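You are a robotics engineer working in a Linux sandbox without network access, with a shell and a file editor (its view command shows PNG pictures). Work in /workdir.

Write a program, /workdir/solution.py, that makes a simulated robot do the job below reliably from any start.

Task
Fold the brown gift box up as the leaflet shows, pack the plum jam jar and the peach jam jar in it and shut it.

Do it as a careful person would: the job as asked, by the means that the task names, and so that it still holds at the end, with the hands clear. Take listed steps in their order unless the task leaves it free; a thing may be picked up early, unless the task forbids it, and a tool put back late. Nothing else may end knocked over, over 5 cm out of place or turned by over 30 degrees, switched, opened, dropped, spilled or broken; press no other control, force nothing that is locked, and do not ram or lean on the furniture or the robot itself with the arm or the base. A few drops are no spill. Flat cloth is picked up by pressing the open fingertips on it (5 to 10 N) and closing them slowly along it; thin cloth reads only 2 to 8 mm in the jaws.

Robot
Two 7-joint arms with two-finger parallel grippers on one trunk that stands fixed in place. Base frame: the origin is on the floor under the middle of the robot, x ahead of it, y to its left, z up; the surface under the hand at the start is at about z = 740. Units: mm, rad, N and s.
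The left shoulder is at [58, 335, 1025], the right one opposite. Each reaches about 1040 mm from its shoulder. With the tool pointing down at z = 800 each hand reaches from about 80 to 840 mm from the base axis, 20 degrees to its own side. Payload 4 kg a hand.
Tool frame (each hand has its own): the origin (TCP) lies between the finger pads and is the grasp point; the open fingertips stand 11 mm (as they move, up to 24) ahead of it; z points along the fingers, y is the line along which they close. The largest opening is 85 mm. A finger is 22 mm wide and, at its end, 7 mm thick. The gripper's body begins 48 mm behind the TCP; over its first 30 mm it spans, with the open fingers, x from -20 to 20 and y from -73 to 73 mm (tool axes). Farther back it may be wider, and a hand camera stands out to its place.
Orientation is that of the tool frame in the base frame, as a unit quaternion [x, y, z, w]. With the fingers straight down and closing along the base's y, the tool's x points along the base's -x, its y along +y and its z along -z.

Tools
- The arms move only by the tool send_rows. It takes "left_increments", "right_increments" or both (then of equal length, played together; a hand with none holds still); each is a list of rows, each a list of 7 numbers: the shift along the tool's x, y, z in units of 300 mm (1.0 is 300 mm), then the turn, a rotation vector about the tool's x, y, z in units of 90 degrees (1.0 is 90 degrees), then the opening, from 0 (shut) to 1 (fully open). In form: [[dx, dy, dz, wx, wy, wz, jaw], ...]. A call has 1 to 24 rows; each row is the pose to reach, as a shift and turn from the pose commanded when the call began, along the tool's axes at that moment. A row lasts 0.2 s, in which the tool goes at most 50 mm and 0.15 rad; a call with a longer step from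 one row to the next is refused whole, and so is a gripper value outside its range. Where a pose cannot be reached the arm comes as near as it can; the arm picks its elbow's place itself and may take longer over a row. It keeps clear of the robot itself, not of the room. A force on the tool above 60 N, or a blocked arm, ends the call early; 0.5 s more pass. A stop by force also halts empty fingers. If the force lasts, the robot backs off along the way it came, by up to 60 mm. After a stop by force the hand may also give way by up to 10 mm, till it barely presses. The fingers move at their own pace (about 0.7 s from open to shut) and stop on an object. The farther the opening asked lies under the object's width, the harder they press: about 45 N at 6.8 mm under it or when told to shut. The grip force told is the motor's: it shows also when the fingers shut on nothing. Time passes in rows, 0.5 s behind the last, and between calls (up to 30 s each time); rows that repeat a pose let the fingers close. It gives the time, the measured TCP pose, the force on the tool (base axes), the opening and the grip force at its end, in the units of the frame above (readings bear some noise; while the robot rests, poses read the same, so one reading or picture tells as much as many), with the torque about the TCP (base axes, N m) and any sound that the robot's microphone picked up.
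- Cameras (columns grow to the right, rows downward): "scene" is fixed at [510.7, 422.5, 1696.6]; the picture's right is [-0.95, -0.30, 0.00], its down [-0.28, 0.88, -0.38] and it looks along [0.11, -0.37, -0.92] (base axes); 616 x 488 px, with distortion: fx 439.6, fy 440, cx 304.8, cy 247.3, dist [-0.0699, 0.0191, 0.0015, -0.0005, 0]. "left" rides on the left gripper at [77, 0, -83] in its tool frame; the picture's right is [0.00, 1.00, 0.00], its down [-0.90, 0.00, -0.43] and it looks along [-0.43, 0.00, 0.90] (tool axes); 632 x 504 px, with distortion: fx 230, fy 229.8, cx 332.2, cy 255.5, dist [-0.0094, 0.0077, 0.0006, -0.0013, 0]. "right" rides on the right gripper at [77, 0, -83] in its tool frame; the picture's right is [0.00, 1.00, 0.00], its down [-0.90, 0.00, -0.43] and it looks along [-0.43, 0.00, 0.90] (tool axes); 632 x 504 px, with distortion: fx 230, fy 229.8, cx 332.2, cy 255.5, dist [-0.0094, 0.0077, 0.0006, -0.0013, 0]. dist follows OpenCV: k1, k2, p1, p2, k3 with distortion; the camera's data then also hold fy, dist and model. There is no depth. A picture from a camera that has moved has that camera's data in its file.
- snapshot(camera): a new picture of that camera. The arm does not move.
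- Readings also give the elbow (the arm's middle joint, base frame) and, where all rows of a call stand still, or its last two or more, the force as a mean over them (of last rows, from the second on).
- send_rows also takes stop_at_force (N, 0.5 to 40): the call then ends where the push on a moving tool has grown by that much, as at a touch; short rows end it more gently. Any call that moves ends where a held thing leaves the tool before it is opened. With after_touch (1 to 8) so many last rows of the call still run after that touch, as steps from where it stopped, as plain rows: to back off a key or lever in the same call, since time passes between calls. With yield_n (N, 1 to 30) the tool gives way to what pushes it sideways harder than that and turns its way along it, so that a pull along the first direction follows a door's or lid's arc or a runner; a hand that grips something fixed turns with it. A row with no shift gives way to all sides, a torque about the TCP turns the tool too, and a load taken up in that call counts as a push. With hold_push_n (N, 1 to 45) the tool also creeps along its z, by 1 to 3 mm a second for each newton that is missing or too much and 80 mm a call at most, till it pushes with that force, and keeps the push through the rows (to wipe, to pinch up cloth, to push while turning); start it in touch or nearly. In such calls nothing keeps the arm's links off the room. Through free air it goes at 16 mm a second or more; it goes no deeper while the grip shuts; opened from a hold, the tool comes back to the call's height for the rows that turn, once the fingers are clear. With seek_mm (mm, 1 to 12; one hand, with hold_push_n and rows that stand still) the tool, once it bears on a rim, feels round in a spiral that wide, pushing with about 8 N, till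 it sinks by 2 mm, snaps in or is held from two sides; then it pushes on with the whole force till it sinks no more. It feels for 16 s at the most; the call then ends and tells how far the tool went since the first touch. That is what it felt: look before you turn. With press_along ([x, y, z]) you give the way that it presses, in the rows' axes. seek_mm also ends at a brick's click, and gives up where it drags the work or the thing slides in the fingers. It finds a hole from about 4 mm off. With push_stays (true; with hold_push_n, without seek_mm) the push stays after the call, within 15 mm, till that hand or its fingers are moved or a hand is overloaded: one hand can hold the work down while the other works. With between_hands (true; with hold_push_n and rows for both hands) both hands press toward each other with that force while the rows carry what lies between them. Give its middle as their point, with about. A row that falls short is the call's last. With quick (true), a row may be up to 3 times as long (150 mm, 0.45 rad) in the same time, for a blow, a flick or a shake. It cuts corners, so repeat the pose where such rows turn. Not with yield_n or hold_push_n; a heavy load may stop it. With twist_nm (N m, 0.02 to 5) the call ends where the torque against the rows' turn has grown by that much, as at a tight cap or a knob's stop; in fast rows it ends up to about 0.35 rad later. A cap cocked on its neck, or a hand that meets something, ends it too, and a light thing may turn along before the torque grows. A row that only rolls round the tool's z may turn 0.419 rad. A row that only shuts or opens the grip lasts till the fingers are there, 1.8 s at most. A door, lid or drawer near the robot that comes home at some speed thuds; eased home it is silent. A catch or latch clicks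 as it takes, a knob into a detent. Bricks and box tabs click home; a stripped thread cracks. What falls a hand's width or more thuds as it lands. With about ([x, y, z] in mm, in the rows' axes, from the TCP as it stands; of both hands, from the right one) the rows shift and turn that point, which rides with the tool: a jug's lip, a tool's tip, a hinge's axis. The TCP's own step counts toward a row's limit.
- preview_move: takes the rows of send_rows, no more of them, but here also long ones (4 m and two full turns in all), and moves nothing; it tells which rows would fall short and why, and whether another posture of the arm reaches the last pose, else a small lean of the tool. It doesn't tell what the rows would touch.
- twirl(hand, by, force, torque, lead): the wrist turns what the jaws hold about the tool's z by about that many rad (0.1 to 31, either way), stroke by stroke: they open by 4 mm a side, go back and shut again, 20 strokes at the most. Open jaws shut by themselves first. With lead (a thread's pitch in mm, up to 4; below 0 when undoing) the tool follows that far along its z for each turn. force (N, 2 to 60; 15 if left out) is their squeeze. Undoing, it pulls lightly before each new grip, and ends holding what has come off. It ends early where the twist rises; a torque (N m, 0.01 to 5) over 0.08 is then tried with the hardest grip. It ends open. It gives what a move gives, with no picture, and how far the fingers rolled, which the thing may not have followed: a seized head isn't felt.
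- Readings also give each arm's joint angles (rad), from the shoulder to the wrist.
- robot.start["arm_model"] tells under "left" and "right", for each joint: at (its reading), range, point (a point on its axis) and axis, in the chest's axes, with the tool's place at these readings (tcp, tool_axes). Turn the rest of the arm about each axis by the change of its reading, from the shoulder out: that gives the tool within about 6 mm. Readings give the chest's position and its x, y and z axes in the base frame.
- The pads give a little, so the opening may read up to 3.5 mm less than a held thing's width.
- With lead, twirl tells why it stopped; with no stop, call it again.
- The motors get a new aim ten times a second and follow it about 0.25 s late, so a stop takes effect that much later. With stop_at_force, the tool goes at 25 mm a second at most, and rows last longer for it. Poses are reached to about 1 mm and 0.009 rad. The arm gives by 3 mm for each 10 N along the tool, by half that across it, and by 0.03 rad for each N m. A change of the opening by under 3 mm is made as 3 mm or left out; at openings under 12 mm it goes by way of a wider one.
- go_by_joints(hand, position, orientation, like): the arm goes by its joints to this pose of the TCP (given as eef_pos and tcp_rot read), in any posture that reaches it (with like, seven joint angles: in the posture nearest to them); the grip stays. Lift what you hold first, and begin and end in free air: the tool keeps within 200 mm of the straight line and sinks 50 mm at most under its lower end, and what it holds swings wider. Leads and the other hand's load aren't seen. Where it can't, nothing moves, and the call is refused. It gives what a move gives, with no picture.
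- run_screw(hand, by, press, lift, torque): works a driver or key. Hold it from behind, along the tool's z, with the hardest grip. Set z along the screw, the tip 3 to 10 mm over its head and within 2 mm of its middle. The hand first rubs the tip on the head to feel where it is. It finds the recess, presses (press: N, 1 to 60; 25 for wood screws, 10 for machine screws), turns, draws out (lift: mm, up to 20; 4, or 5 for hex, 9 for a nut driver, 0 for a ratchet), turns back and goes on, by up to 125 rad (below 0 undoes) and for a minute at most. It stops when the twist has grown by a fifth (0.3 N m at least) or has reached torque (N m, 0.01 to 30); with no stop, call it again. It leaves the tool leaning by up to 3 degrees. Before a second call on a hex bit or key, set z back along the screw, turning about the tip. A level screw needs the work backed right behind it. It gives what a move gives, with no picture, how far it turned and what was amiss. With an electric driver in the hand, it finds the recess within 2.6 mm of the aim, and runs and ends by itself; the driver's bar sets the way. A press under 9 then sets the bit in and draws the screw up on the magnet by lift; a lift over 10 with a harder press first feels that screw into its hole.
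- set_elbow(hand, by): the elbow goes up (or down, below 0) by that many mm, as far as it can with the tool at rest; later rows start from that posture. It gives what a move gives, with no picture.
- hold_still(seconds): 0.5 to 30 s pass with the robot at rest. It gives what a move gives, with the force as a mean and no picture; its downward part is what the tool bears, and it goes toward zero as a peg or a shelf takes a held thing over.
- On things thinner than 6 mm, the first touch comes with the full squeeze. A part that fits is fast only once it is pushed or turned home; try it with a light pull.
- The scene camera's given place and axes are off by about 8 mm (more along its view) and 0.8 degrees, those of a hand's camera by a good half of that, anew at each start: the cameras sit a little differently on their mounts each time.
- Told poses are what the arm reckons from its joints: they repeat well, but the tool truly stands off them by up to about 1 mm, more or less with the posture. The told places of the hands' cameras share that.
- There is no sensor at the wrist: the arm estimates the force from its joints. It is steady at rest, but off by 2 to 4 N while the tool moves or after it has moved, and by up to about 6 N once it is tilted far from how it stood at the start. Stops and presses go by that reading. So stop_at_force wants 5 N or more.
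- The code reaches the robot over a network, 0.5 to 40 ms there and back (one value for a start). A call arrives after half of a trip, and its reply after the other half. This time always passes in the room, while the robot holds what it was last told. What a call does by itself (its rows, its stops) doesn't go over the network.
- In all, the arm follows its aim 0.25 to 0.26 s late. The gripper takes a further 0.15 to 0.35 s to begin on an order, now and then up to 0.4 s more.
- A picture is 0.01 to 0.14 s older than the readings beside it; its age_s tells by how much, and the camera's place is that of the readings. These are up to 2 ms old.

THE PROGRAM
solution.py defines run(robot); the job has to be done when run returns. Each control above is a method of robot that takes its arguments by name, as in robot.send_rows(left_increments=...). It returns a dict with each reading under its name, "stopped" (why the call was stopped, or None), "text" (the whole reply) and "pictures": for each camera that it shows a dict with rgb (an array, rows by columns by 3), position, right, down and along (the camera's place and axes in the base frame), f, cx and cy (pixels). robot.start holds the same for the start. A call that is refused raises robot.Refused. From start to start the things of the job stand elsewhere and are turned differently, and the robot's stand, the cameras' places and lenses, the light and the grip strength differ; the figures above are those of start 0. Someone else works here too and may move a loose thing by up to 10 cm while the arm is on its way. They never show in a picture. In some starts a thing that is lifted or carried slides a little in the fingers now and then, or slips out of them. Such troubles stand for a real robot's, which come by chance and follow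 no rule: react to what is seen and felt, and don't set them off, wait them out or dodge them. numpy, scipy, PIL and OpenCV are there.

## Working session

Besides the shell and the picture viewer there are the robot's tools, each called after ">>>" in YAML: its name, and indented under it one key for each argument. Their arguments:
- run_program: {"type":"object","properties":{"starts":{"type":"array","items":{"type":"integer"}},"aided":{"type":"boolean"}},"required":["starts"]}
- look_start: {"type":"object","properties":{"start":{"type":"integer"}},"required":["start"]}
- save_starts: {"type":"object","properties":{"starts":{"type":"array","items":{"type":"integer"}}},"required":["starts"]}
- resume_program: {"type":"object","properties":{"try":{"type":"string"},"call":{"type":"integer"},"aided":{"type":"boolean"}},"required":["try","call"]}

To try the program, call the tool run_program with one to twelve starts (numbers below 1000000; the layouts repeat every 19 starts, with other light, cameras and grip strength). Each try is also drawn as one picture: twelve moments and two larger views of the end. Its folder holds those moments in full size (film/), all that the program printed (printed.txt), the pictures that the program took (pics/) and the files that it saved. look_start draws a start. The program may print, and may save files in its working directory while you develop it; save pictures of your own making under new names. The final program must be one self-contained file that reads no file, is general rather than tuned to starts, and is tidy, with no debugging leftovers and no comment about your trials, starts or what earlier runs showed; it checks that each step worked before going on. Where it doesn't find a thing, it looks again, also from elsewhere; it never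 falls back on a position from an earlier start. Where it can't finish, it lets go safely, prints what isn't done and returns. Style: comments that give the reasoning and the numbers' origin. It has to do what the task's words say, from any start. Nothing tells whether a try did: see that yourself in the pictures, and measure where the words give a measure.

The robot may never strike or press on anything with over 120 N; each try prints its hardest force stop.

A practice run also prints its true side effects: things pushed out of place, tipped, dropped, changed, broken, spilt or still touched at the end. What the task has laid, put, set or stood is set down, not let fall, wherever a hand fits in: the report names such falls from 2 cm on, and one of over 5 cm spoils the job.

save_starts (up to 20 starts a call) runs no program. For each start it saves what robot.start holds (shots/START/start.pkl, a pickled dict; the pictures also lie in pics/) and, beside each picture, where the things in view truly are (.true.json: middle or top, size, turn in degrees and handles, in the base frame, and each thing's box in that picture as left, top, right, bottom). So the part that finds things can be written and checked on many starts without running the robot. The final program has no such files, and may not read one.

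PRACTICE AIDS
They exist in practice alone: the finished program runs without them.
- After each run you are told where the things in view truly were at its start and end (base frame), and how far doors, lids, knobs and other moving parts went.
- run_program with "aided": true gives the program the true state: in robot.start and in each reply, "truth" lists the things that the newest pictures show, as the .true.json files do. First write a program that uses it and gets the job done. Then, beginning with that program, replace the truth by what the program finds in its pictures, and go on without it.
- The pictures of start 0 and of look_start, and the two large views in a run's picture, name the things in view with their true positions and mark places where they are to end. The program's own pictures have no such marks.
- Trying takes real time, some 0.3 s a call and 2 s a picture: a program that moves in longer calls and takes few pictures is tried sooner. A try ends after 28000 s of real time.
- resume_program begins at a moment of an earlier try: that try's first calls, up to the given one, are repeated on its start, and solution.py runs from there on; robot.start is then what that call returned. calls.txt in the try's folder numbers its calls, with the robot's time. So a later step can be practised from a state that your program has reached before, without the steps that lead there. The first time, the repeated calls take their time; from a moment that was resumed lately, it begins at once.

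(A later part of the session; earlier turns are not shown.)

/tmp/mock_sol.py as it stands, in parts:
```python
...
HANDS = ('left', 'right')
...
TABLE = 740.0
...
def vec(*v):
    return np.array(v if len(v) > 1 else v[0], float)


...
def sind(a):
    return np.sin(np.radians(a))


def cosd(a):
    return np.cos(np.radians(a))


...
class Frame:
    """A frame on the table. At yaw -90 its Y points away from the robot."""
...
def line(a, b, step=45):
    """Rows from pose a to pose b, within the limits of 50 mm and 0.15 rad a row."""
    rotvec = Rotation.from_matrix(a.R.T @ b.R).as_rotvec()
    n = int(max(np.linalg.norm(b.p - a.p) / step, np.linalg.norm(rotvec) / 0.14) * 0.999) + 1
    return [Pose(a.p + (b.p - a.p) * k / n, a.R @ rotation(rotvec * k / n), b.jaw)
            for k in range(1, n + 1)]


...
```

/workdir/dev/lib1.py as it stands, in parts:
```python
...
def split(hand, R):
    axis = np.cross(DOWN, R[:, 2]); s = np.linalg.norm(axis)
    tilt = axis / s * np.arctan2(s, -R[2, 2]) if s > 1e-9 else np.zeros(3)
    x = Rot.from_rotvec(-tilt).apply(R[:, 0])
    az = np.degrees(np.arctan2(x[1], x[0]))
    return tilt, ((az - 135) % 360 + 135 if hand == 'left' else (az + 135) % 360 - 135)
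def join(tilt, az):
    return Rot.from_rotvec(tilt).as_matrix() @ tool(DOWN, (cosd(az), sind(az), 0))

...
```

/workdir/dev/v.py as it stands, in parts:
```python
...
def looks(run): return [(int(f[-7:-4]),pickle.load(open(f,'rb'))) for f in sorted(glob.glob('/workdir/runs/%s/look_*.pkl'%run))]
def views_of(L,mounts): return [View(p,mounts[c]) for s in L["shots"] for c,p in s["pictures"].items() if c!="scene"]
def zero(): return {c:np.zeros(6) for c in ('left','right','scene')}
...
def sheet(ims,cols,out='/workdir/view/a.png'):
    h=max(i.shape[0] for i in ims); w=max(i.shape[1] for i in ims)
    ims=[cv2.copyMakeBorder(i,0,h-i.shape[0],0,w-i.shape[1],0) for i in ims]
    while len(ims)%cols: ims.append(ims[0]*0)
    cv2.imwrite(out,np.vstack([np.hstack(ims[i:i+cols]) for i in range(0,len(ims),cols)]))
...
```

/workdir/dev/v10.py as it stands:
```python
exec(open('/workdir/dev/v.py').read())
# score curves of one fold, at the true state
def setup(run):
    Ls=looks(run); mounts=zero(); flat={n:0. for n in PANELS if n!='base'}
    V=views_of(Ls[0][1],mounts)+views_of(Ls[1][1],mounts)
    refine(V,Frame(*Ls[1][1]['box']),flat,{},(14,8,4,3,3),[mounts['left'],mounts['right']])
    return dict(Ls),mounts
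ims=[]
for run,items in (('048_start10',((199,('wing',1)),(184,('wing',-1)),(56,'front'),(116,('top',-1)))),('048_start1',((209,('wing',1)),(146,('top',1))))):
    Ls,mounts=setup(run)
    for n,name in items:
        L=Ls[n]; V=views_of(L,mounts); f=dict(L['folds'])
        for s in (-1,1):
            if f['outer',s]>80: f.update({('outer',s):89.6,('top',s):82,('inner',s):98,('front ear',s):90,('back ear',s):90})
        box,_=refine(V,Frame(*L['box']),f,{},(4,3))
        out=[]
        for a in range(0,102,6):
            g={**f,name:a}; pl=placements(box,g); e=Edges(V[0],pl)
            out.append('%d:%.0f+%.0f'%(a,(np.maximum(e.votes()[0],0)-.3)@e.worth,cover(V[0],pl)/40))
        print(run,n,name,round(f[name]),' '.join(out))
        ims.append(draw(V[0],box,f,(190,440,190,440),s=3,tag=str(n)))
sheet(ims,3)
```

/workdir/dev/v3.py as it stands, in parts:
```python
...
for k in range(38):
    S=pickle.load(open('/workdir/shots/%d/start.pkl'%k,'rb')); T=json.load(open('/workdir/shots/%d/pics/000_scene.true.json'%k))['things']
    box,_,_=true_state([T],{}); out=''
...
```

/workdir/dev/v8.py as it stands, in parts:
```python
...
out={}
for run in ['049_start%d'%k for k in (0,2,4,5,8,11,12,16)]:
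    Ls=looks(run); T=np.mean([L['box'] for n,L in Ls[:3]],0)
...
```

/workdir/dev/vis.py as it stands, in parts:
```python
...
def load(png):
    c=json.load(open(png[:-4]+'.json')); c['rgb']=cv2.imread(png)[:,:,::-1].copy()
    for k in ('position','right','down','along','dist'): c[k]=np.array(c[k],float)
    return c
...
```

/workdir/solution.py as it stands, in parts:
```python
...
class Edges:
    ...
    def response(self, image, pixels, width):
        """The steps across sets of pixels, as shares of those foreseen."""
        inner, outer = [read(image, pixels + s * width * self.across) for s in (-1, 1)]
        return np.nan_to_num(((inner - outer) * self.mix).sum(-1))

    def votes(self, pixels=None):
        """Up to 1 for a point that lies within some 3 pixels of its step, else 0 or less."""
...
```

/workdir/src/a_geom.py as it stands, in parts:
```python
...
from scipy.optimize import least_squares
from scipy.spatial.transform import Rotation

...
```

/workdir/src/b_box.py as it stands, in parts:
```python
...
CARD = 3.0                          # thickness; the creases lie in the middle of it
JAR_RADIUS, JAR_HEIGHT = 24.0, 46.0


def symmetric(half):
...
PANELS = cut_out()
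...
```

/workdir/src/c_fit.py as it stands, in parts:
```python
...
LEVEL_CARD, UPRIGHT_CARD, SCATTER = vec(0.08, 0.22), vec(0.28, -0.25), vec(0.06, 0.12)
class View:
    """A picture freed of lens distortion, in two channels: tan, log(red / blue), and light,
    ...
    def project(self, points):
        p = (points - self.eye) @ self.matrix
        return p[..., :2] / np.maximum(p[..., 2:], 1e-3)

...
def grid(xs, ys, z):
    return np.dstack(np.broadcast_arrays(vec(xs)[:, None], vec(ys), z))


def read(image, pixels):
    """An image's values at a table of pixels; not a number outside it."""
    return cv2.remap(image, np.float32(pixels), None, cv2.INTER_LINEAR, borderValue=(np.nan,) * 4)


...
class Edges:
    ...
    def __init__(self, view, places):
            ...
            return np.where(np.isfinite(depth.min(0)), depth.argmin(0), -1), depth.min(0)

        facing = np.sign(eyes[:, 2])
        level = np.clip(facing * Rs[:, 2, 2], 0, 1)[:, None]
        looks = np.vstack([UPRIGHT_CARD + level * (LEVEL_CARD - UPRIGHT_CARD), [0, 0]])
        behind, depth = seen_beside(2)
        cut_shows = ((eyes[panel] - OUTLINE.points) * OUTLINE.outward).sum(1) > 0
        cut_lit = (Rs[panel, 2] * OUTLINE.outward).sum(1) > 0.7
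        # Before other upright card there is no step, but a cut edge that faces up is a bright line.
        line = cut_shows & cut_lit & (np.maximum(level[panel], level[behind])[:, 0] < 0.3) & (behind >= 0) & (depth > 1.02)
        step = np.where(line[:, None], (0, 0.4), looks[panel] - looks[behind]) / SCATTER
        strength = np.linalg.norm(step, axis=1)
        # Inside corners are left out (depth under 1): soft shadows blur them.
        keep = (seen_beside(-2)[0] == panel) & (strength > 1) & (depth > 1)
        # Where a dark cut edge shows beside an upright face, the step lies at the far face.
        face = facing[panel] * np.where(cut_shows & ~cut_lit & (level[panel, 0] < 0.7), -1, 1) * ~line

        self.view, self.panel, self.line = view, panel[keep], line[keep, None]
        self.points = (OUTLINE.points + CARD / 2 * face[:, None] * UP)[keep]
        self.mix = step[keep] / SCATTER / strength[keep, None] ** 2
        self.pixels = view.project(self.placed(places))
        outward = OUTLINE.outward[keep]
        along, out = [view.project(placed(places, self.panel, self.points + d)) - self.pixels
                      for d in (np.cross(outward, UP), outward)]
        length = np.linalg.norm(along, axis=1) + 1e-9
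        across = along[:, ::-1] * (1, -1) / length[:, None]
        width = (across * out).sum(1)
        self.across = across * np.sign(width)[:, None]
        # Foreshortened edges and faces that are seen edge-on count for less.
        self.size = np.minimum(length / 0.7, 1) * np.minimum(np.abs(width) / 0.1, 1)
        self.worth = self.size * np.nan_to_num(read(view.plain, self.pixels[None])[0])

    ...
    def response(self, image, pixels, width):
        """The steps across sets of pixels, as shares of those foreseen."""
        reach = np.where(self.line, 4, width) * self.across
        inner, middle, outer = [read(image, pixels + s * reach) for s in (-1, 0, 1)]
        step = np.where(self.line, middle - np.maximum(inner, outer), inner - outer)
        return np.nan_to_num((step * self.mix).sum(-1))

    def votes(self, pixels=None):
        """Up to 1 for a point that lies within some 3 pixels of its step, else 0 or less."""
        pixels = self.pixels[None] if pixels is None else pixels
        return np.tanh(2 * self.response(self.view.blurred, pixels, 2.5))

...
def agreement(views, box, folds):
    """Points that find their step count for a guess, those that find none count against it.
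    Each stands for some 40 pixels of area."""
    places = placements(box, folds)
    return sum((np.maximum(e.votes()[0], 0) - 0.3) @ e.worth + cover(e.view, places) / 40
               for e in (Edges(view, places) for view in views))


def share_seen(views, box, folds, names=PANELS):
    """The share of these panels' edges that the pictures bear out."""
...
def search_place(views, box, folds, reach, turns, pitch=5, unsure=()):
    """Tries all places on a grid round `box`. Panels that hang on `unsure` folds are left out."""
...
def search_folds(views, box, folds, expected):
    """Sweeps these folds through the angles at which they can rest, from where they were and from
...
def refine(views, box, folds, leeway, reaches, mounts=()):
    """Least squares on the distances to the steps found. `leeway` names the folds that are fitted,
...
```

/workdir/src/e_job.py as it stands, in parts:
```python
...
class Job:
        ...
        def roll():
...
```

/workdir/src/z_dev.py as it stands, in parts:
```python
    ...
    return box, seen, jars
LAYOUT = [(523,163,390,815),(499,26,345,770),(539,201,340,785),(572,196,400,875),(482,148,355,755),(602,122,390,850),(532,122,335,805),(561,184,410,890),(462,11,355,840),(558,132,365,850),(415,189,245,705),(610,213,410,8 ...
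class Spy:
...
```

View /workdir/view/a.png

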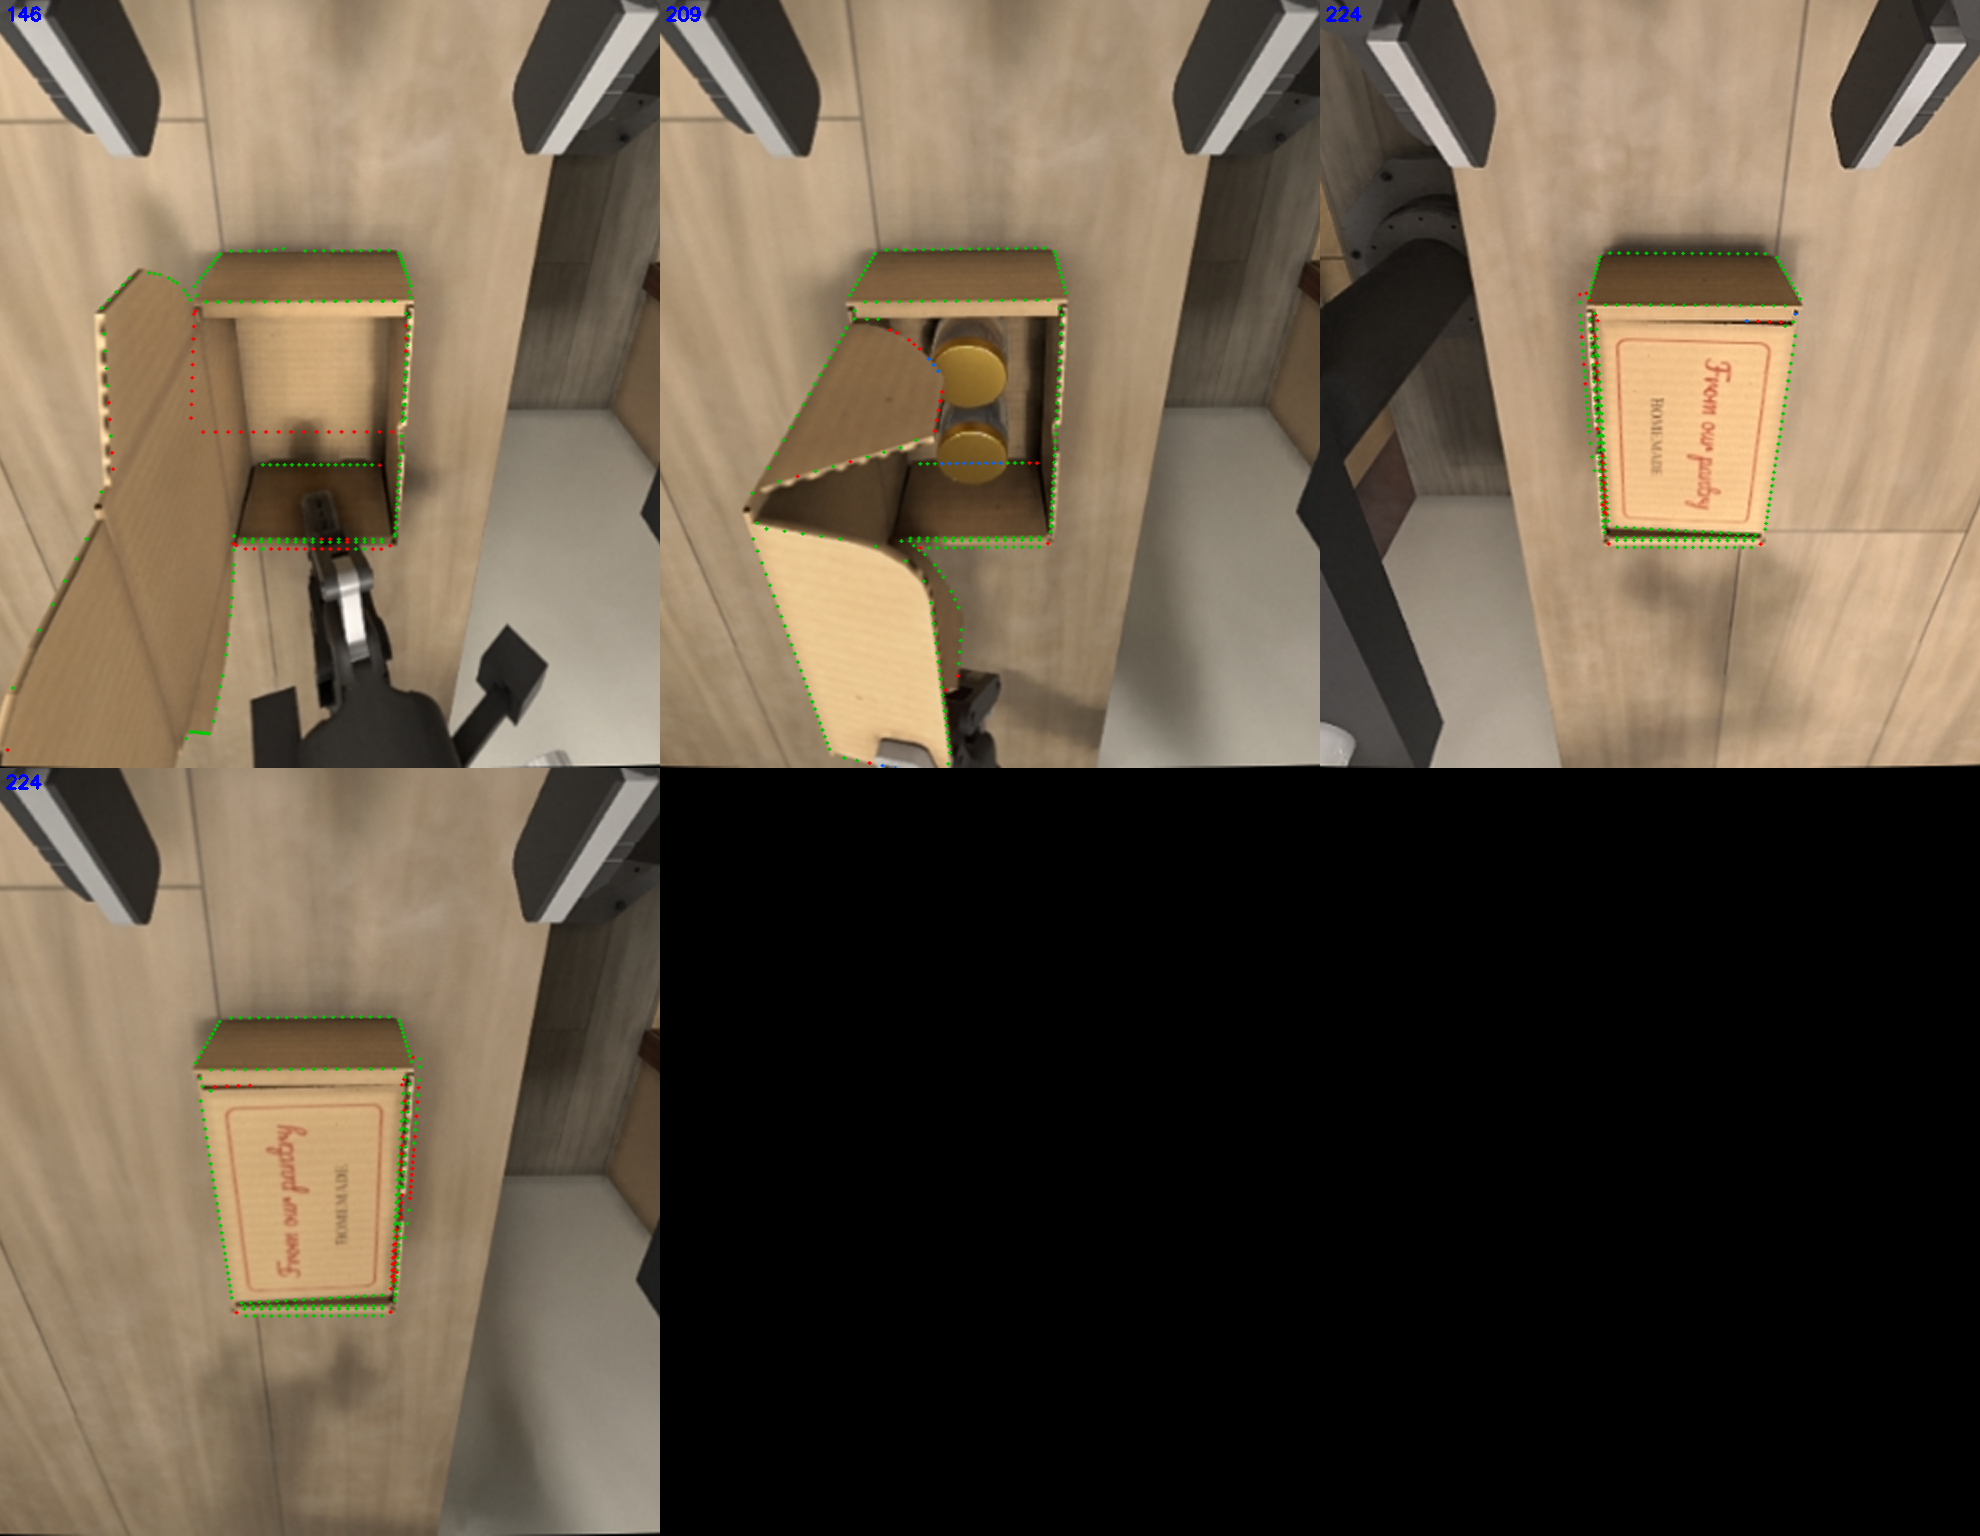

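```bash
cd /workdir && python3 - <<'E'
s=open('src/c_fit.py').read()
old=s[s.index("        # Before other upright card there is no step"):s.index("        strength = np.linalg.norm(step")]
new='''        # Before other card, which may be in shadow, the surest mark is a cut edge that faces up.
        rim = cut_shows & cut_lit & (level[panel, 0] < 0.3) & (behind >= 0) & (depth > 1.02)
        step = (looks[panel] - np.where(rim[:, None], LEVEL_CARD, looks[behind])) / SCATTER
'''
s=s.replace(old,new).replace(", -1, 1) * ~line",", -1, 1)").replace("self.view, self.panel, self.line = view, panel[keep], line[keep, None]","self.view, self.panel, self.rim = view, panel[keep], rim[keep, None]")
old=s[s.index("        reach = np.where(self.line"):s.index("    def votes")]
new='''        inner, outer = [read(image, pixels + s * width * self.across) for s in (-1, 1)]
        return np.nan_to_num(((inner - outer) * self.mix).sum(-1))

'''
s=s.replace(old,new)
s=s.replace("self.response(self.view.blurred, pixels, 2.5))","self.response(self.view.blurred, pixels - 1.5 * self.rim * self.across, 2.5))")
old=s[s.index("        # Foreshortened edges and faces"):s.index("        self.worth = ")]
new='''        # Points that crowd in the picture share their say; faces that are seen edge-on have none.
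        facing = np.minimum(np.abs(width) / 0.1, 1)
        self.size = facing / np.maximum(np.exp(-cdist(self.pixels, self.pixels, 'sqeuclidean') / 12) @ facing, 1)
'''
s=s.replace(old,new)
open('src/c_fit.py','w').write(s)
s=open('src/a_geom.py').read()
s=s.replace("from scipy.spatial.transform","from scipy.spatial.distance import cdist\nfrom scipy.spatial.transform")
open('src/a_geom.py','w').write(s)
E
python3 dev/v10.py; for r in 048_start10 048_start1; do SHOW="146 209 224" python3 dev/v5.py $r | cut -c1-150 ; done
```

```text
048_start10 199 ('wing', 1) 88 0:68+378 6:69+389 12:70+400 18:71+411 24:75+422 30:79+426 36:74+426 42:74+426 48:73+426 54:74+426 60:75+426 66:76+426 72:76+426 78:76+426 84:75+426 90:77+426 96:74+426
048_start10 184 ('wing', -1) 87 0:69+401 6:69+413 12:70+426 18:70+439 24:73+453 30:77+463 36:76+463 42:76+463 48:76+463 54:76+463 60:77+463 66:77+463 72:77+463 78:77+463 84:79+463 90:82+463 96:79+463
048_start10 56 front 88 0:37+988 6:37+988 12:37+988 18:37+991 24:38+993 30:39+997 36:39+1003 42:38+971 48:37+985 54:37+999 60:37+1014 66:38+1029 72:46+1043 78:58+1054 84:51+1052 90:64+1050 96:56+1049
048_start10 116 ('top', -1) 82 0:53+769 6:56+769 12:65+769 18:63+769 24:63+769 30:60+769 36:65+769 42:67+769 48:67+769 54:66+769 60:70+769 66:70+769 72:69+769 78:69+769 84:69+769 90:70+769 96:66+771
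048_start1 209 ('wing', 1) 87 0:78+431 6:79+444 12:80+458 18:80+473 24:82+487 30:86+499 36:85+498 42:84+498 48:84+498 54:85+498 60:87+498 66:87+498 72:87+498 78:87+498 84:88+498 90:89+497 96:86+497
048_start1 146 ('top', 1) 82 0:48+735 6:51+735 12:60+735 18:59+735 24:59+735 30:57+735 36:61+735 42:62+735 48:64+735 54:63+736 60:67+736 66:67+736 72:66+736 78:66+736 84:66+736 90:66+736 96:58+732
calib  [-0.6   0.4   0.13]
 17 2 err [-0.73  0.07  0.37] sh 0.99 t 0.1 0.1 0.2 
 30 2 err [-0.84 -0.3   0.54] sh 0.99 t 0.1 0.3 0.4 *FRO=79/80
 40 2 err [-0.86 -0.07  0.5 ] sh 0.99 t 0.1 0.4 0.5 *lBE=58/62
 50 2 err [-0.61 -0.26  0.24] sh 0.93 t 0.1 3.1 3.2 *BAC=88/88 *lBE=6/7 *rBE=-18/-17
 56 1 err [-1.58  0.6   0.24] sh 0.93 t 0.1 0.1 0.2 rT=0/4
 63 1 err [-1.41  0.63  0.05] sh 0.89 t 0.1 1.1 1.1 *BAC=81/80 *rBE=79/? rT=0/-6
 70 1 err [-1.39  0.7   0.05] sh 0.91 t 0.1 0.2 0.3 *rFE=85/82
 80 1 err [-1.37  0.61  0.23] sh 0.91 t 0.1 0.2 0.3 *BAC=88/88 rFE=85/82
 90 1 err [-0.6  -0.91  0.2 ] sh 0.88 t 0.1 0.1 0.2 rFE=85/90 rBE=80/90
 97 1 err [-0.34 -0.84  0.1 ] sh 0.88 t 0.1 1.0 1.1 *BAC=88/88 *lBE=91/? rFE=85/90 rBE=81/90
104 1 err [-0.3  -1.15  0.3 ] sh 0.92 t 0.1 0.2 0.3 *lFE=90/? rFE=85/90 rBE=83/90
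116 1 err [ 1.2  -0.33  0.25] sh 0.90 t 0.1 1.6 1.7 *lO=89/90 *lT=92/81 *lI=97/? rFE=85/90 rBE=85/90 rO=1/6
123 1 err [-1.15  1.05  0.05] sh 0.87 t 0.1 1.3 1.4 *rFE=85/? *rBE=79/? rO=2/4
137 1 err [-2.93  1.11  0.02] sh 0.88 t 0.1 1.8 1.8 *rO=89/90 *rT=82/81 *rI=98/?
141 2 err [-1.26 -0.05 -0.08] sh 0.91 t 0.1 0.1 0.2 
154 2 err [-1.62 -0.09 -0.12] sh 0.91 t 0.1 0.1 0.2 
164 2 err [-1.53 -0.11 -0.11] sh 0.91 t 0.1 0.1 0.2 
169 1 err [ 0.78 -0.59  0.35] sh 0.89 t 0.1 0.1 0.1 
177 1 err [ 0.96 -0.53  0.22] sh 0.96 t 0.1 0.2 0.3 *TUC=85/84
184 1 err [ 0.4  -0.95  0.31] sh 0.96 t 0.1 0.2 0.3 *lW=88/87
187 2 err [-0.97 -1.03  0.79] sh 0.94 t 0.1 0.1 0.2 lW=90/87
192 1 err [-2.66  0.39  0.31] sh 0.96 t 0.1 0.1 0.1 TUC=86/82
199 1 err [-2.54  0.47  0.11] sh 0.89 t 0.1 0.2 0.3 TUC=86/83 *rW=89/88
203 2 err [-0.5  -0.77  0.69] sh 0.91 t 0.1 0.1 0.2 lW=89/87 rW=91/88
213 2 err [-1.68 -0.27  0.53] sh 0.89 t 0.1 2.2 2.2 *LID=91/92 *TUC=82/?
calib  [ 0.6  -0.37 -0.04]
 21 2 err [ 0.79 -1.56 -0.03] sh 0.98 t 0.1 0.1 0.2 
 27 2 err [ 0.84 -1.83 -0.03] sh 0.99 t 0.1 0.1 0.2 
 37 2 err [ 0.85 -1.47  0.04] sh 0.99 t 0.1 0.3 0.4 *FRO=79/80
 47 2 err [ 1.07 -1.22  0.06] sh 0.99 t 0.1 0.4 0.5 *lBE=56/62
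 57 2 err [ 0.87 -1.15  0.1 ] sh 0.95 t 0.1 3.2 3.3 *BAC=88/88 *lBE=7/7 *rBE=-20/-18
 63 1 err [ 1.46 -1.2  -0.05] sh 0.89 t 0.1 0.1 0.2 
 70 1 err [ 1.43 -0.53  0.01] sh 0.90 t 0.1 1.1 1.2 *BAC=79/78 *rBE=79/?
 80 1 err [ 1.17 -1.09  0.07] sh 0.94 t 0.1 0.2 0.3 *rFE=86/84
 88 1 err [ 1.05 -1.11 -0.07] sh 0.94 t 0.1 0.2 0.3 *BAC=89/88
 96 1 err [ 0.31 -1.02 -0.06] sh 0.85 t 0.1 0.1 0.2 rFE=86/90 rBE=80/90
104 1 err [ 0.52 -0.95  0.06] sh 0.86 t 0.1 1.2 1.2 *BAC=89/89 *lBE=89/? rFE=86/90 rBE=81/90
111 1 err [ 0.35 -0.93  0.13] sh 0.90 t 0.1 0.2 0.3 *lFE=89/? rFE=85/90 rBE=83/90
123 1 err [ 1.13 -0.96  0.34] sh 0.87 t 0.1 1.7 1.7 *lO=89/90 *lT=92/82 *lI=97/? rFE=86/90 rBE=84/90 rO=1/6
130 1 err [ 1.43 -0.59 -0.03] sh 0.90 t 0.1 1.3 1.4 *rFE=86/? *rBE=80/?
146 1 err [-0.27 -0.77 -0.07] sh 0.86 t 0.1 1.7 1.7 *rO=89/90 *rT=82/83 *rI=98/?
150 2 err [ 0.56 -0.97 -0.05] sh 0.95 t 0.1 0.1 0.2 
163 2 err [ 0.59 -0.95 -0.04] sh 0.95 t 0.1 0.1 0.2 
173 2 err [ 0.71 -0.95 -0.04] sh 0.95 t 0.1 0.1 0.2 
178 1 err [ 0.72 -0.93 -0.02] sh 0.97 t 0.1 0.1 0.1 
187 1 err [ 0.29 -0.72  0.16] sh 0.94 t 0.1 0.2 0.3 *TUC=83/82
194 1 err [-0.1  -1.25  0.38] sh 0.98 t 0.0 0.2 0.3 *lW=88/87
197 2 err [ 0.32 -1.16  0.14] sh 0.96 t 0.1 0.1 0.2 
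202 1 err [ 0.38 -1.46  0.04] sh 0.94 t 0.0 0.1 0.1 TUC=83/80
209 1 err [ 0.67 -1.16 -0.05] sh 0.93 t 0.1 0.2 0.3 *rW=88/87
213 2 err [ 0.27 -1.35  0.17] sh 0.95 t 0.1 0.1 0.2 
224 2 err [ 0.38 -1.31  0.14] sh 0.94 t 0.1 2.1 2.2 *LID=92/91 *TUC=82/?
```

```bash
cd /workdir && cat > dev/v11.py <<'E'
exec(open('/workdir/dev/v.py').read())
flat={n:0. for n in PANELS if n!='base'}
def setup(run):
    Ls=looks(run); mounts=zero()
    V=views_of(Ls[0][1],mounts)+views_of(Ls[1][1],mounts)
    box,_=refine(V,Frame(*Ls[1][1]['box']),flat,{},(14,8,4,3,3),[mounts['left'],mounts['right']])
    return Ls,V,box
if __name__=='__main__':
  ims=[]
  for run in sys.argv[1:]:
    Ls,V,box=setup(run)
    G=grid(range(1000,180,-3),range(640,-400,-3),TABLE)
    for v in V:
        p=v.project(G); im=np.nan_to_num(read(v.rgb,p))[...,::-1].clip(0,255).astype(np.uint8).copy()
        ims.append(im)
  sheet(ims,6)
E
python3 dev/v11.py 049_start0 049_start4 049_start8 049_start12 048_start10
python3 - <<'E'
import json,glob
for k in range(19):
    T={}
    for f in glob.glob('/workdir/shots/%d/**/*.true.json'%k,recursive=True):
        d=json.load(open(f))
        for t in (d if isinstance(d,list) else d.get('things',d)): T[t['name']]=t
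    print(k,[(n[:5],[round(c) for c in t['centre'][:2]]) for n,t in T.items() if 'jar' in n and 'goal' not in n],[n for n in T if 'box' not in n and 'jar' not in n])
E
```

```text
0 [('plum ', [575, -193]), ('peach', [650, -180])] []
1 [('plum ', [463, -220]), ('peach', [598, -261])] []
2 [('plum ', [466, -216]), ('peach', [571, -211])] []
3 [('plum ', [549, -171]), ('peach', [636, -196])] []
4 [('plum ', [473, -42]), ('peach', [550, -80])] []
5 [('plum ', [573, -239]), ('peach', [646, -245])] []
6 [('plum ', [522, -129]), ('peach', [591, -130])] []
7 [('plum ', [511, -149]), ('peach', [647, -91])] []
8 [('plum ', [490, -238]), ('peach', [595, -239])] []
9 [('plum ', [512, -206]), ('peach', [587, -202])] []
10 [('plum ', [357, -161]), ('peach', [476, -112])] []
11 [('plum ', [541, -97]), ('peach', [639, -162])] []
12 [('plum ', [529, -266]), ('peach', [621, -261])] []
13 [('plum ', [453, -160]), ('peach', [600, -118])] []
14 [('plum ', [518, -163]), ('peach', [597, -106])] []
15 [('plum ', [538, -201]), ('peach', [646, -244])] []
16 [('plum ', [475, -194]), ('peach', [595, -191])] []
17 [('plum ', [510, -91]), ('peach', [569, -162])] []
18 [('plum ', [505, -254]), ('peach', [590, -243])] []
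```

View /workdir/view/a.png

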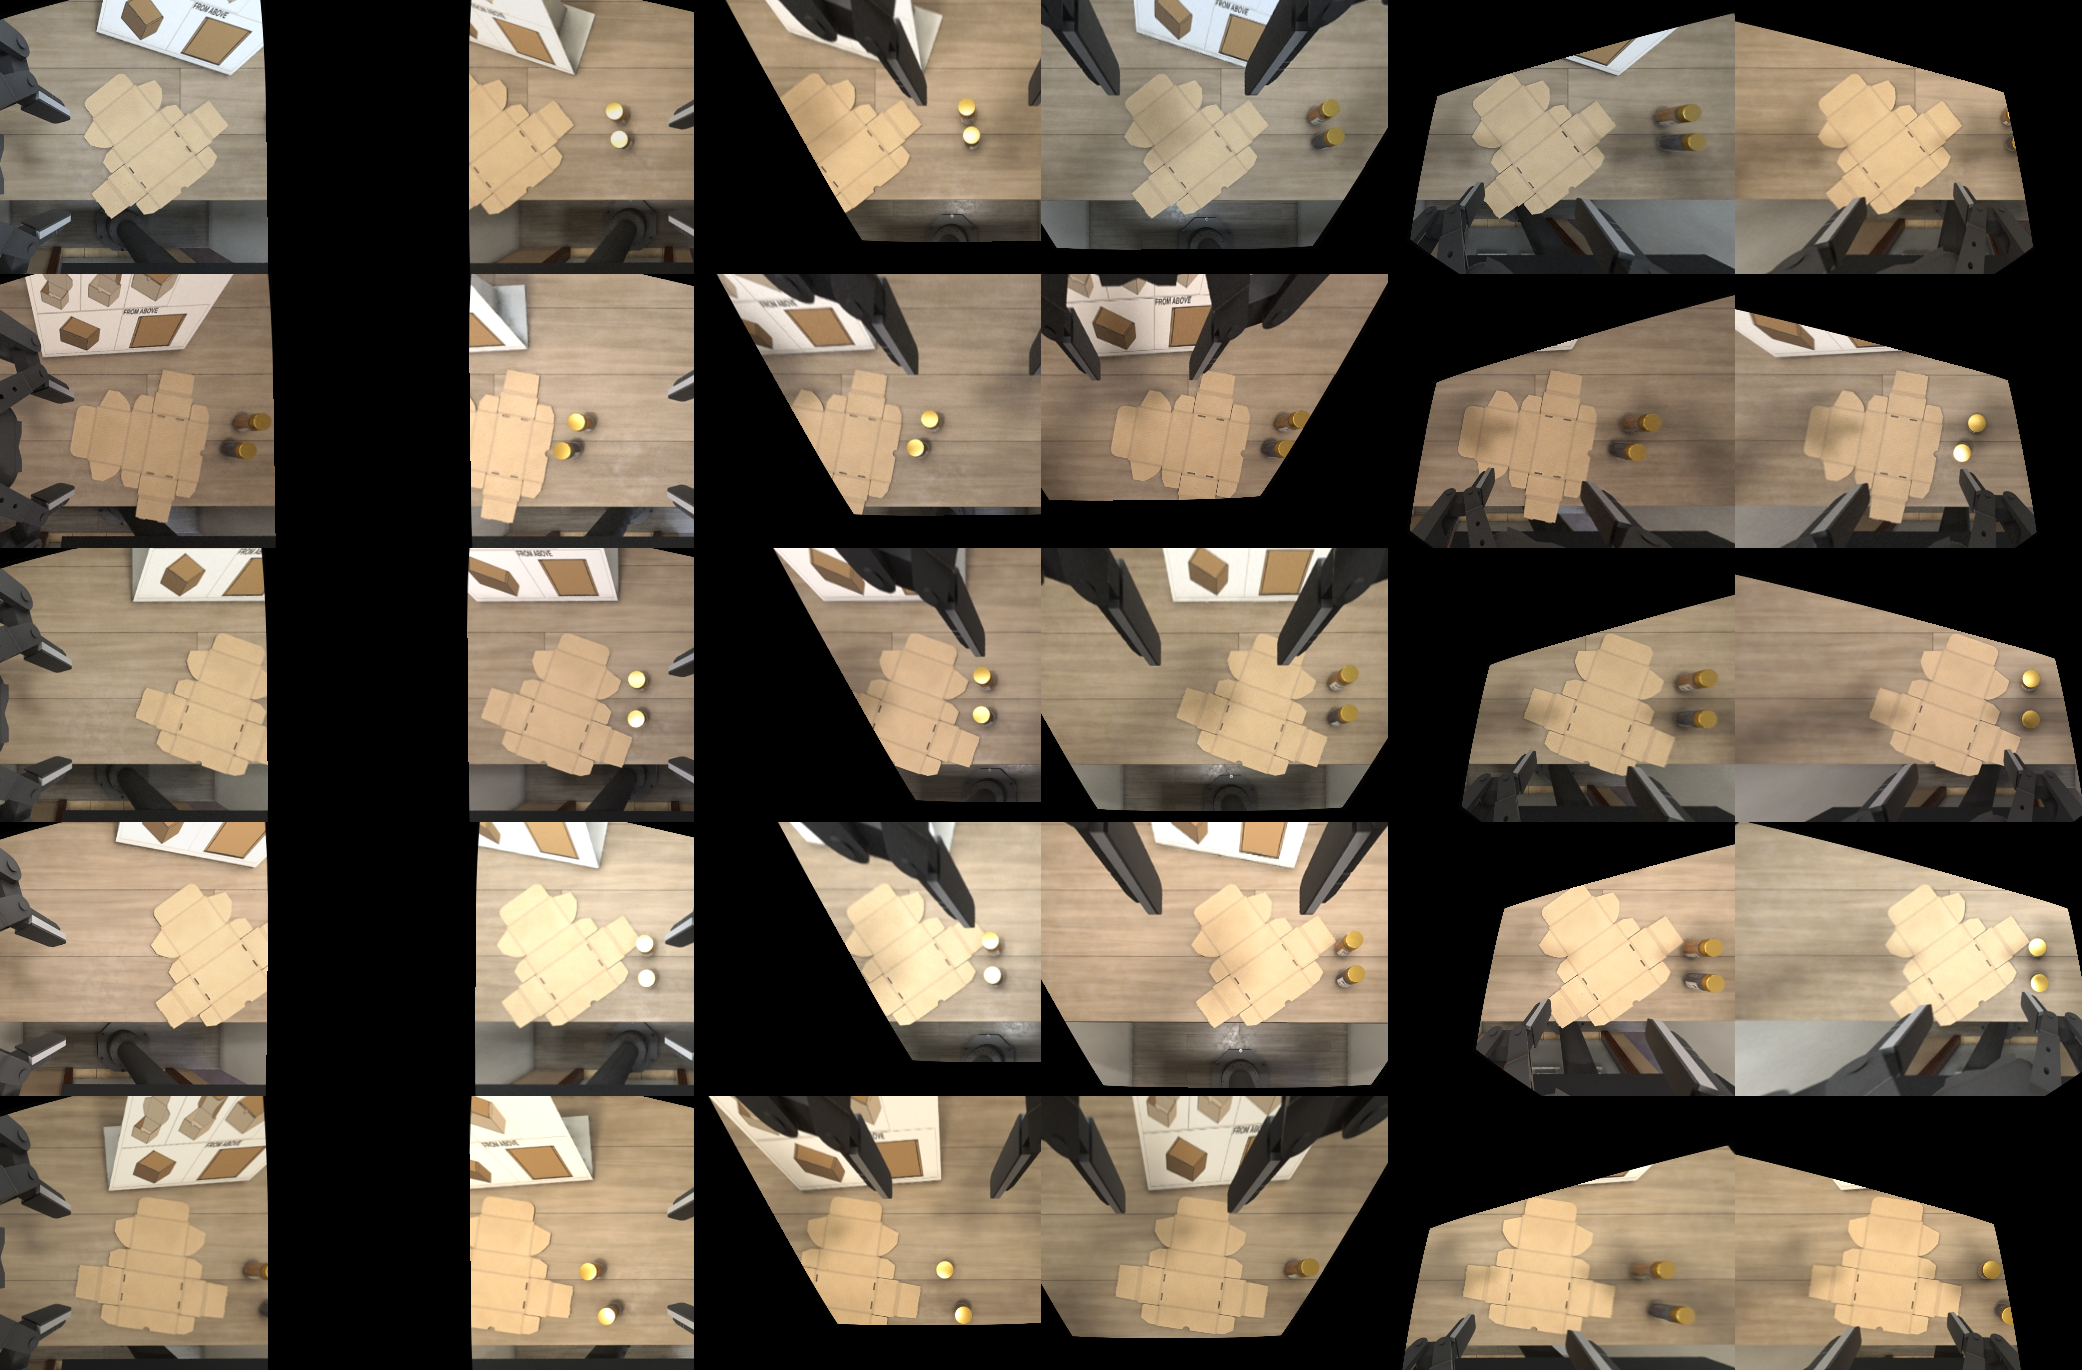

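```bash
cd /workdir && cat > dev/v12.py <<'E'
exec(open('/workdir/dev/v.py').read())
import json
def start_views(k):
    st=pickle.load(open('/workdir/shots/%d/start.pkl'%k,'rb')); T={}
    for f in glob.glob('/workdir/shots/%d/**/*.true.json'%k,recursive=True):
        d=json.load(open(f))
        for t in (d if isinstance(d,list) else d.get('things',d)): T[t['name']]=t
    return [View(st['pictures'][h],np.zeros(6)) for h in HANDS],[vec(t['centre'][:2]) for n,t in T.items() if 'jar' in n and 'goal' not in n]
if __name__=='__main__':
  ims=[]
  for k in range(38):
    V,J=start_views(k); v=V[1]
    for j in J[:1]:
        p=v.project(grid(j[0]+np.arange(48,-48,-.75),j[1]+np.arange(48,-48,-.75),TABLE+41))
        im=np.nan_to_num(read(v.rgb,p)-4)[...,::-1].clip(0,255).astype(np.uint8).copy(); cv2.putText(im,str(k),(2,12),0,.4,(255,0,0)); ims.append(im)
  for run in ('048_start1','048_start10'):
    for n,L in looks(run):
        if L['tag']=='jar':
            v=views_of(L,zero())[0]
            for j in L['jars'].values():
                p=v.project(grid(j[0]+np.arange(48,-48,-.75),j[1]+np.arange(48,-48,-.75),TABLE+41))
                ims.append(np.nan_to_num(read(v.rgb,p)-4)[...,::-1].clip(0,255).astype(np.uint8).copy())
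  sheet(ims,10)
E
python3 dev/v12.py
```

```text
(no output)
```

View /workdir/view/a.png

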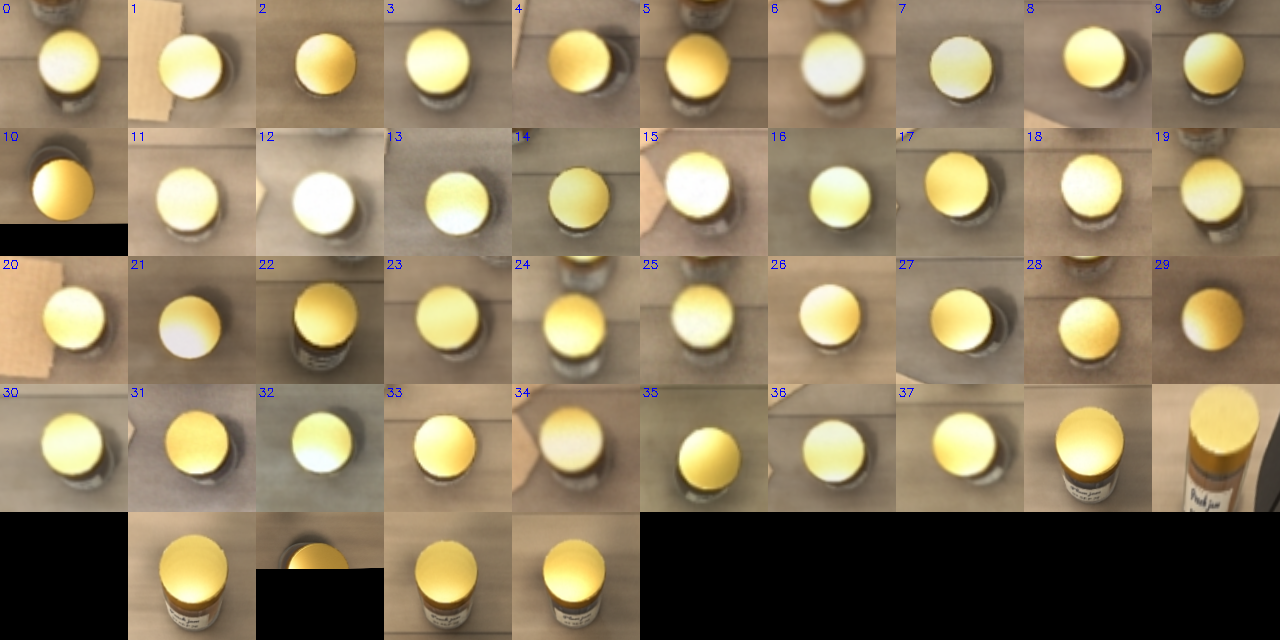

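```bash
cd /workdir && cat > src/d_see.py <<'E'
# ------------------------------------------------------------------------------------ seeing

def find_lids(view):
    """The places of the jars' lids in a picture. A lid is gold, or white where it mirrors a lamp;
    either way it stands out from what lies round its rim."""
    spots = grid(range(150, 900, 2), range(-600, 600, 2), TABLE + JAR_HEIGHT)
    tan, light = np.moveaxis(read(view.channels, view.project(spots)) - view.wood, 2, 0)
    shine, score = np.float32(light + np.maximum(tan, 0) / 2), 0
    for angle in range(0, 360, 15):
        inner, outer = [np.roll(shine, np.rint(vec(cosd(angle), sind(angle)) * radius / 2).astype(int), (0, 1))
                        for radius in (JAR_RADIUS - 4, JAR_RADIUS + 4)]
        score += np.nan_to_num(np.tanh((np.maximum(inner, 0) - outer) / 0.15)) * (inner > 0.1) / 24
    lids = []
    while score.max() > 0.7:
        near = np.linalg.norm(spots - spots.reshape(-1, 3)[score.argmax()], axis=2) < JAR_RADIUS
        lids.append(np.average(spots[near], 0, np.maximum(score[near] - 0.9 * score.max(), 0)))
        score[near] = 0
    return lids


def find_room(views):
    """The x of the table's front edge, and that of the nearest thing behind the workplace (the
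    leaflet). A spot is free if any picture shows wood or card there."""
    xs, ys = np.arange(150, 1000, 4), np.arange(-200, 450, 4)
    spots = grid(xs, ys, TABLE)
    free = seen = np.zeros(spots.shape[:2], bool)
    for view in views:
        tan, light = np.moveaxis(read(view.blurred, view.project(spots)) - view.wood, 2, 0)
        free, seen = free | (tan > -0.13) & (light > -0.5), seen | (light > -0.5)
    edge = xs[np.argmax(free.mean(1) > 0.9)]
    blocked = (seen & ~free)[:, np.abs(ys - WORK_Y) < 110].sum(1) > 4
    return edge, min(xs[blocked & (xs > edge + 200)], default=xs[-1])


class Eyes:
    """What the hands' cameras have shown of the box: its place and its folds. The scene camera
    is left out, as its told place is too far off for this work."""

    def __init__(self, robot):
        self.robot, self.mounts = robot, {h: np.zeros(6) for h in HANDS}
        self.box = Frame(520, 100, -70)
        self.folds = {name: 0.0 for name in PANELS if name != 'base'}
        self.locked, self.views = set(), []

    def shoot(self, hands):
        self.views = [View(self.robot.snapshot(camera=h)['pictures'][h], self.mounts[h]) for h in hands]
        return self.views

    def find_blank(self, views):
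        """Searches the table for the flat blank. Tells whether it was found."""
        box = search_place(views, Frame(520, 100), self.folds, 256, range(-180, 180, 4), 8)
        self.box = refine(views, box, self.folds, {}, (14, 8, 4))[0]
        return share_seen(views, self.box, self.folds) > 0.5

    def calibrate(self, views):
        """Fits the blank's place together with how the cameras sit on their mounts."""
        self.box = refine(views, self.box, self.folds, {}, (14, 8, 4, 3, 3), list(self.mounts.values()))[0]
        return min(share_seen([view], self.box, self.folds) for view in views) > 0.6

    def lock(self, angles):
        """These folds can no longer move."""
        self.folds.update(angles)
        self.locked |= set(angles)

    def fit(self, expected, reach, swing):
        """The best fit to the last pictures within this reach (mm) and swing (degrees)."""
        views, folds = self.views, self.folds
        box = search_place(views, self.box, folds, reach, range(-swing, swing + 1, 2), 5, expected)
        box = refine(views, box, {**folds, **expected}, {}, (5, 3))[0]
        if expected:
            folds = search_folds(views, box, folds, expected)
        leeway = {name: 5 if name in expected else 3 if abs(angle) > 8 else 1
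                  for name, angle in folds.items() if name not in self.locked}
        return refine(views, box, folds, leeway, (4, 3, 3))

    def look(self, hands, expected):
        """Takes pictures and fits the box to them. `expected` holds the folds that have been
        worked on, at the angles they should have now. Tells whether the box was found."""
        views = self.shoot(hands)
        expected = {name: angle for name, angle in expected.items() if name not in self.locked}
        loose = {name: angle for name, angle in self.folds.items() if name not in self.locked}
        fits = []
        # A good fit bears out 0.85 of the edges or more. Short of that, the box may have been moved
        # or some other fold disturbed.
        for unsure, reach, swing in ((expected, 25, 12), (expected, 130, 40), ({**loose, **expected}, 0, 0)):
            fits.append(self.fit(unsure, reach, swing))
            best = max(fits, key=lambda fit: agreement(views, *fit))
            if share_seen(views, *best) > 0.78:
                break
        found = share_seen(views, *best) > 0.6
        if found:
            self.box, self.folds = best
        return found
E
python3 - <<'E'
s=open('/workdir/src/b_box.py').read()
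s=s.replace("JAR_RADIUS, JAR_HEIGHT = 24.0, 46.0\n","JAR_RADIUS, JAR_HEIGHT = 24.0, 46.0\nWORK_Y = 225.0                      # where the box is folded: left of the jars, in both arms' reach\n")
open('/workdir/src/b_box.py','w').write(s)
E
cat > dev/v13.py <<'E'
__name__='x'
exec(open('/workdir/dev/v12.py').read()); exec(open('/workdir/dev/v11.py').read())
def rep(V,J):
    out=[]
    for v in V:
        t=time.time(); L=find_lids(v); out.append(' '.join('%.0f'%min(np.linalg.norm(l[:2]-j[:2]) for j in J) for l in L))
    return '|'.join('%-6s'%o for o in out)
for k in range(38):
    V,J=start_views(k); print(k,rep(V,J),end=' ;; ' if k%5<4 else '\n')
print()
LAY=eval(_z[_z.index('LAYOUT = ')+9:].split('\n')[0])
for run in ['049_start%d'%k for k in (0,2,4,5,8,11,12,16)]+['048_start1','048_start10']:
    Ls,V,box=setup(run); print(run,rep(V,list(Ls[0][1]['jars'].values())),find_room(V),find_room(V[:2]+V[4:]),LAY[int(run[9:])][2:])
    if run<'049':
        m={'left':V[0].mount,'right':V[1].mount}
        for n,L in Ls:
            if 140<n<180: print('   ',n,L['tag'],rep(views_of(L,m),list(L['jars'].values())))
E
python3 dev/v13.py
```

```text
0 3 5   |3 4    ;; 1 2     |2      ;; 2       |3 4    ;; 3 9 9   |8 8    ;; 4       |4 4   
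5 4 5   |7 7    ;; 6       |3 2 459 ;; 7 14    |3 4    ;; 8 13 12 |7 7    ;; 9 4 2   |3 2   
10       |2 4    ;; 11 10 10 |7 7    ;; 12 8     |10 11  ;; 13 4     |11 11 231 ;; 14 9 7   |6 8 272
15 5     |6 8    ;; 16 5 6 358|7 9    ;; 17 4 4   |5 6    ;; 18 1 2   |5 5 407 ;; 19 9     |3 3   
20       |8 8    ;; 21       |5 5    ;; 22 23 25 |4 5    ;; 23 7 7   |1 1    ;; 24 11    |6 8   
25 10    |2 1    ;; 26 1 1   |4 1    ;; 27 2     |2      ;; 28 4 5   |7 8    ;; 29       |4 2 430
30 6 6   |6 5    ;; 31 8     |5      ;; 32 10 7  |4 3    ;; 33 7 5   |3 3    ;; 34 5     |6 6 446
35 4 5   |9 10   ;; 36 5 4   |3 3    ;; 37       |5 5    ;; 
049_start0       |1 2   |1 2   |7     |      |       (np.int64(402), np.int64(834)) (np.int64(402), np.int64(834)) (390, 815)
049_start2       |1 2   |2 2   |      |      |       (np.int64(354), np.int64(806)) (np.int64(354), np.int64(802)) (340, 785)
049_start4       |3 1   |1 0   |      |6     |2 2    (np.int64(306), np.int64(766)) (np.int64(306), np.int64(766)) (355, 755)
049_start5       |3 2   |4 4   |7 9   |      |       (np.int64(398), np.int64(870)) (np.int64(402), np.int64(870)) (390, 850)
049_start8       |1 0   |1 3   |3     |      |2      (np.int64(354), np.int64(842)) (np.int64(354), np.int64(842)) (355, 840)
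049_start11       |3 2   |1 1   |9 5   |      |2      (np.int64(402), np.int64(866)) (np.int64(402), np.int64(866)) (410, 845)
049_start12       |1 1   |1 1   |      |8 7   |2 2    (np.int64(402), np.int64(914)) (np.int64(402), np.int64(914)) (410, 920)
049_start16       |2 0   |2 0   |5 6 355|      |       (np.int64(354), np.int64(842)) (np.int64(354), np.int64(842)) (340, 815)
048_start1       |2 2 300|      |6     |6     |2      (np.int64(354), np.int64(794)) (np.int64(354), np.int64(794)) (345, 770)
    146 look       
    150 look       |      
    155 jar 2 3   
    163 look       |      
    165 jar 2     
    173 look 1     |      
    178 look       
048_start10       |3 2   |2 4 341|      |      |       (np.int64(254), np.int64(722)) (np.int64(254), np.int64(722)) (245, 705)
    141 look       |      
    146 jar 2     
    154 look       |      
    156 jar 2 369 
    164 look 1     |      
    169 look       
    177 look       
```

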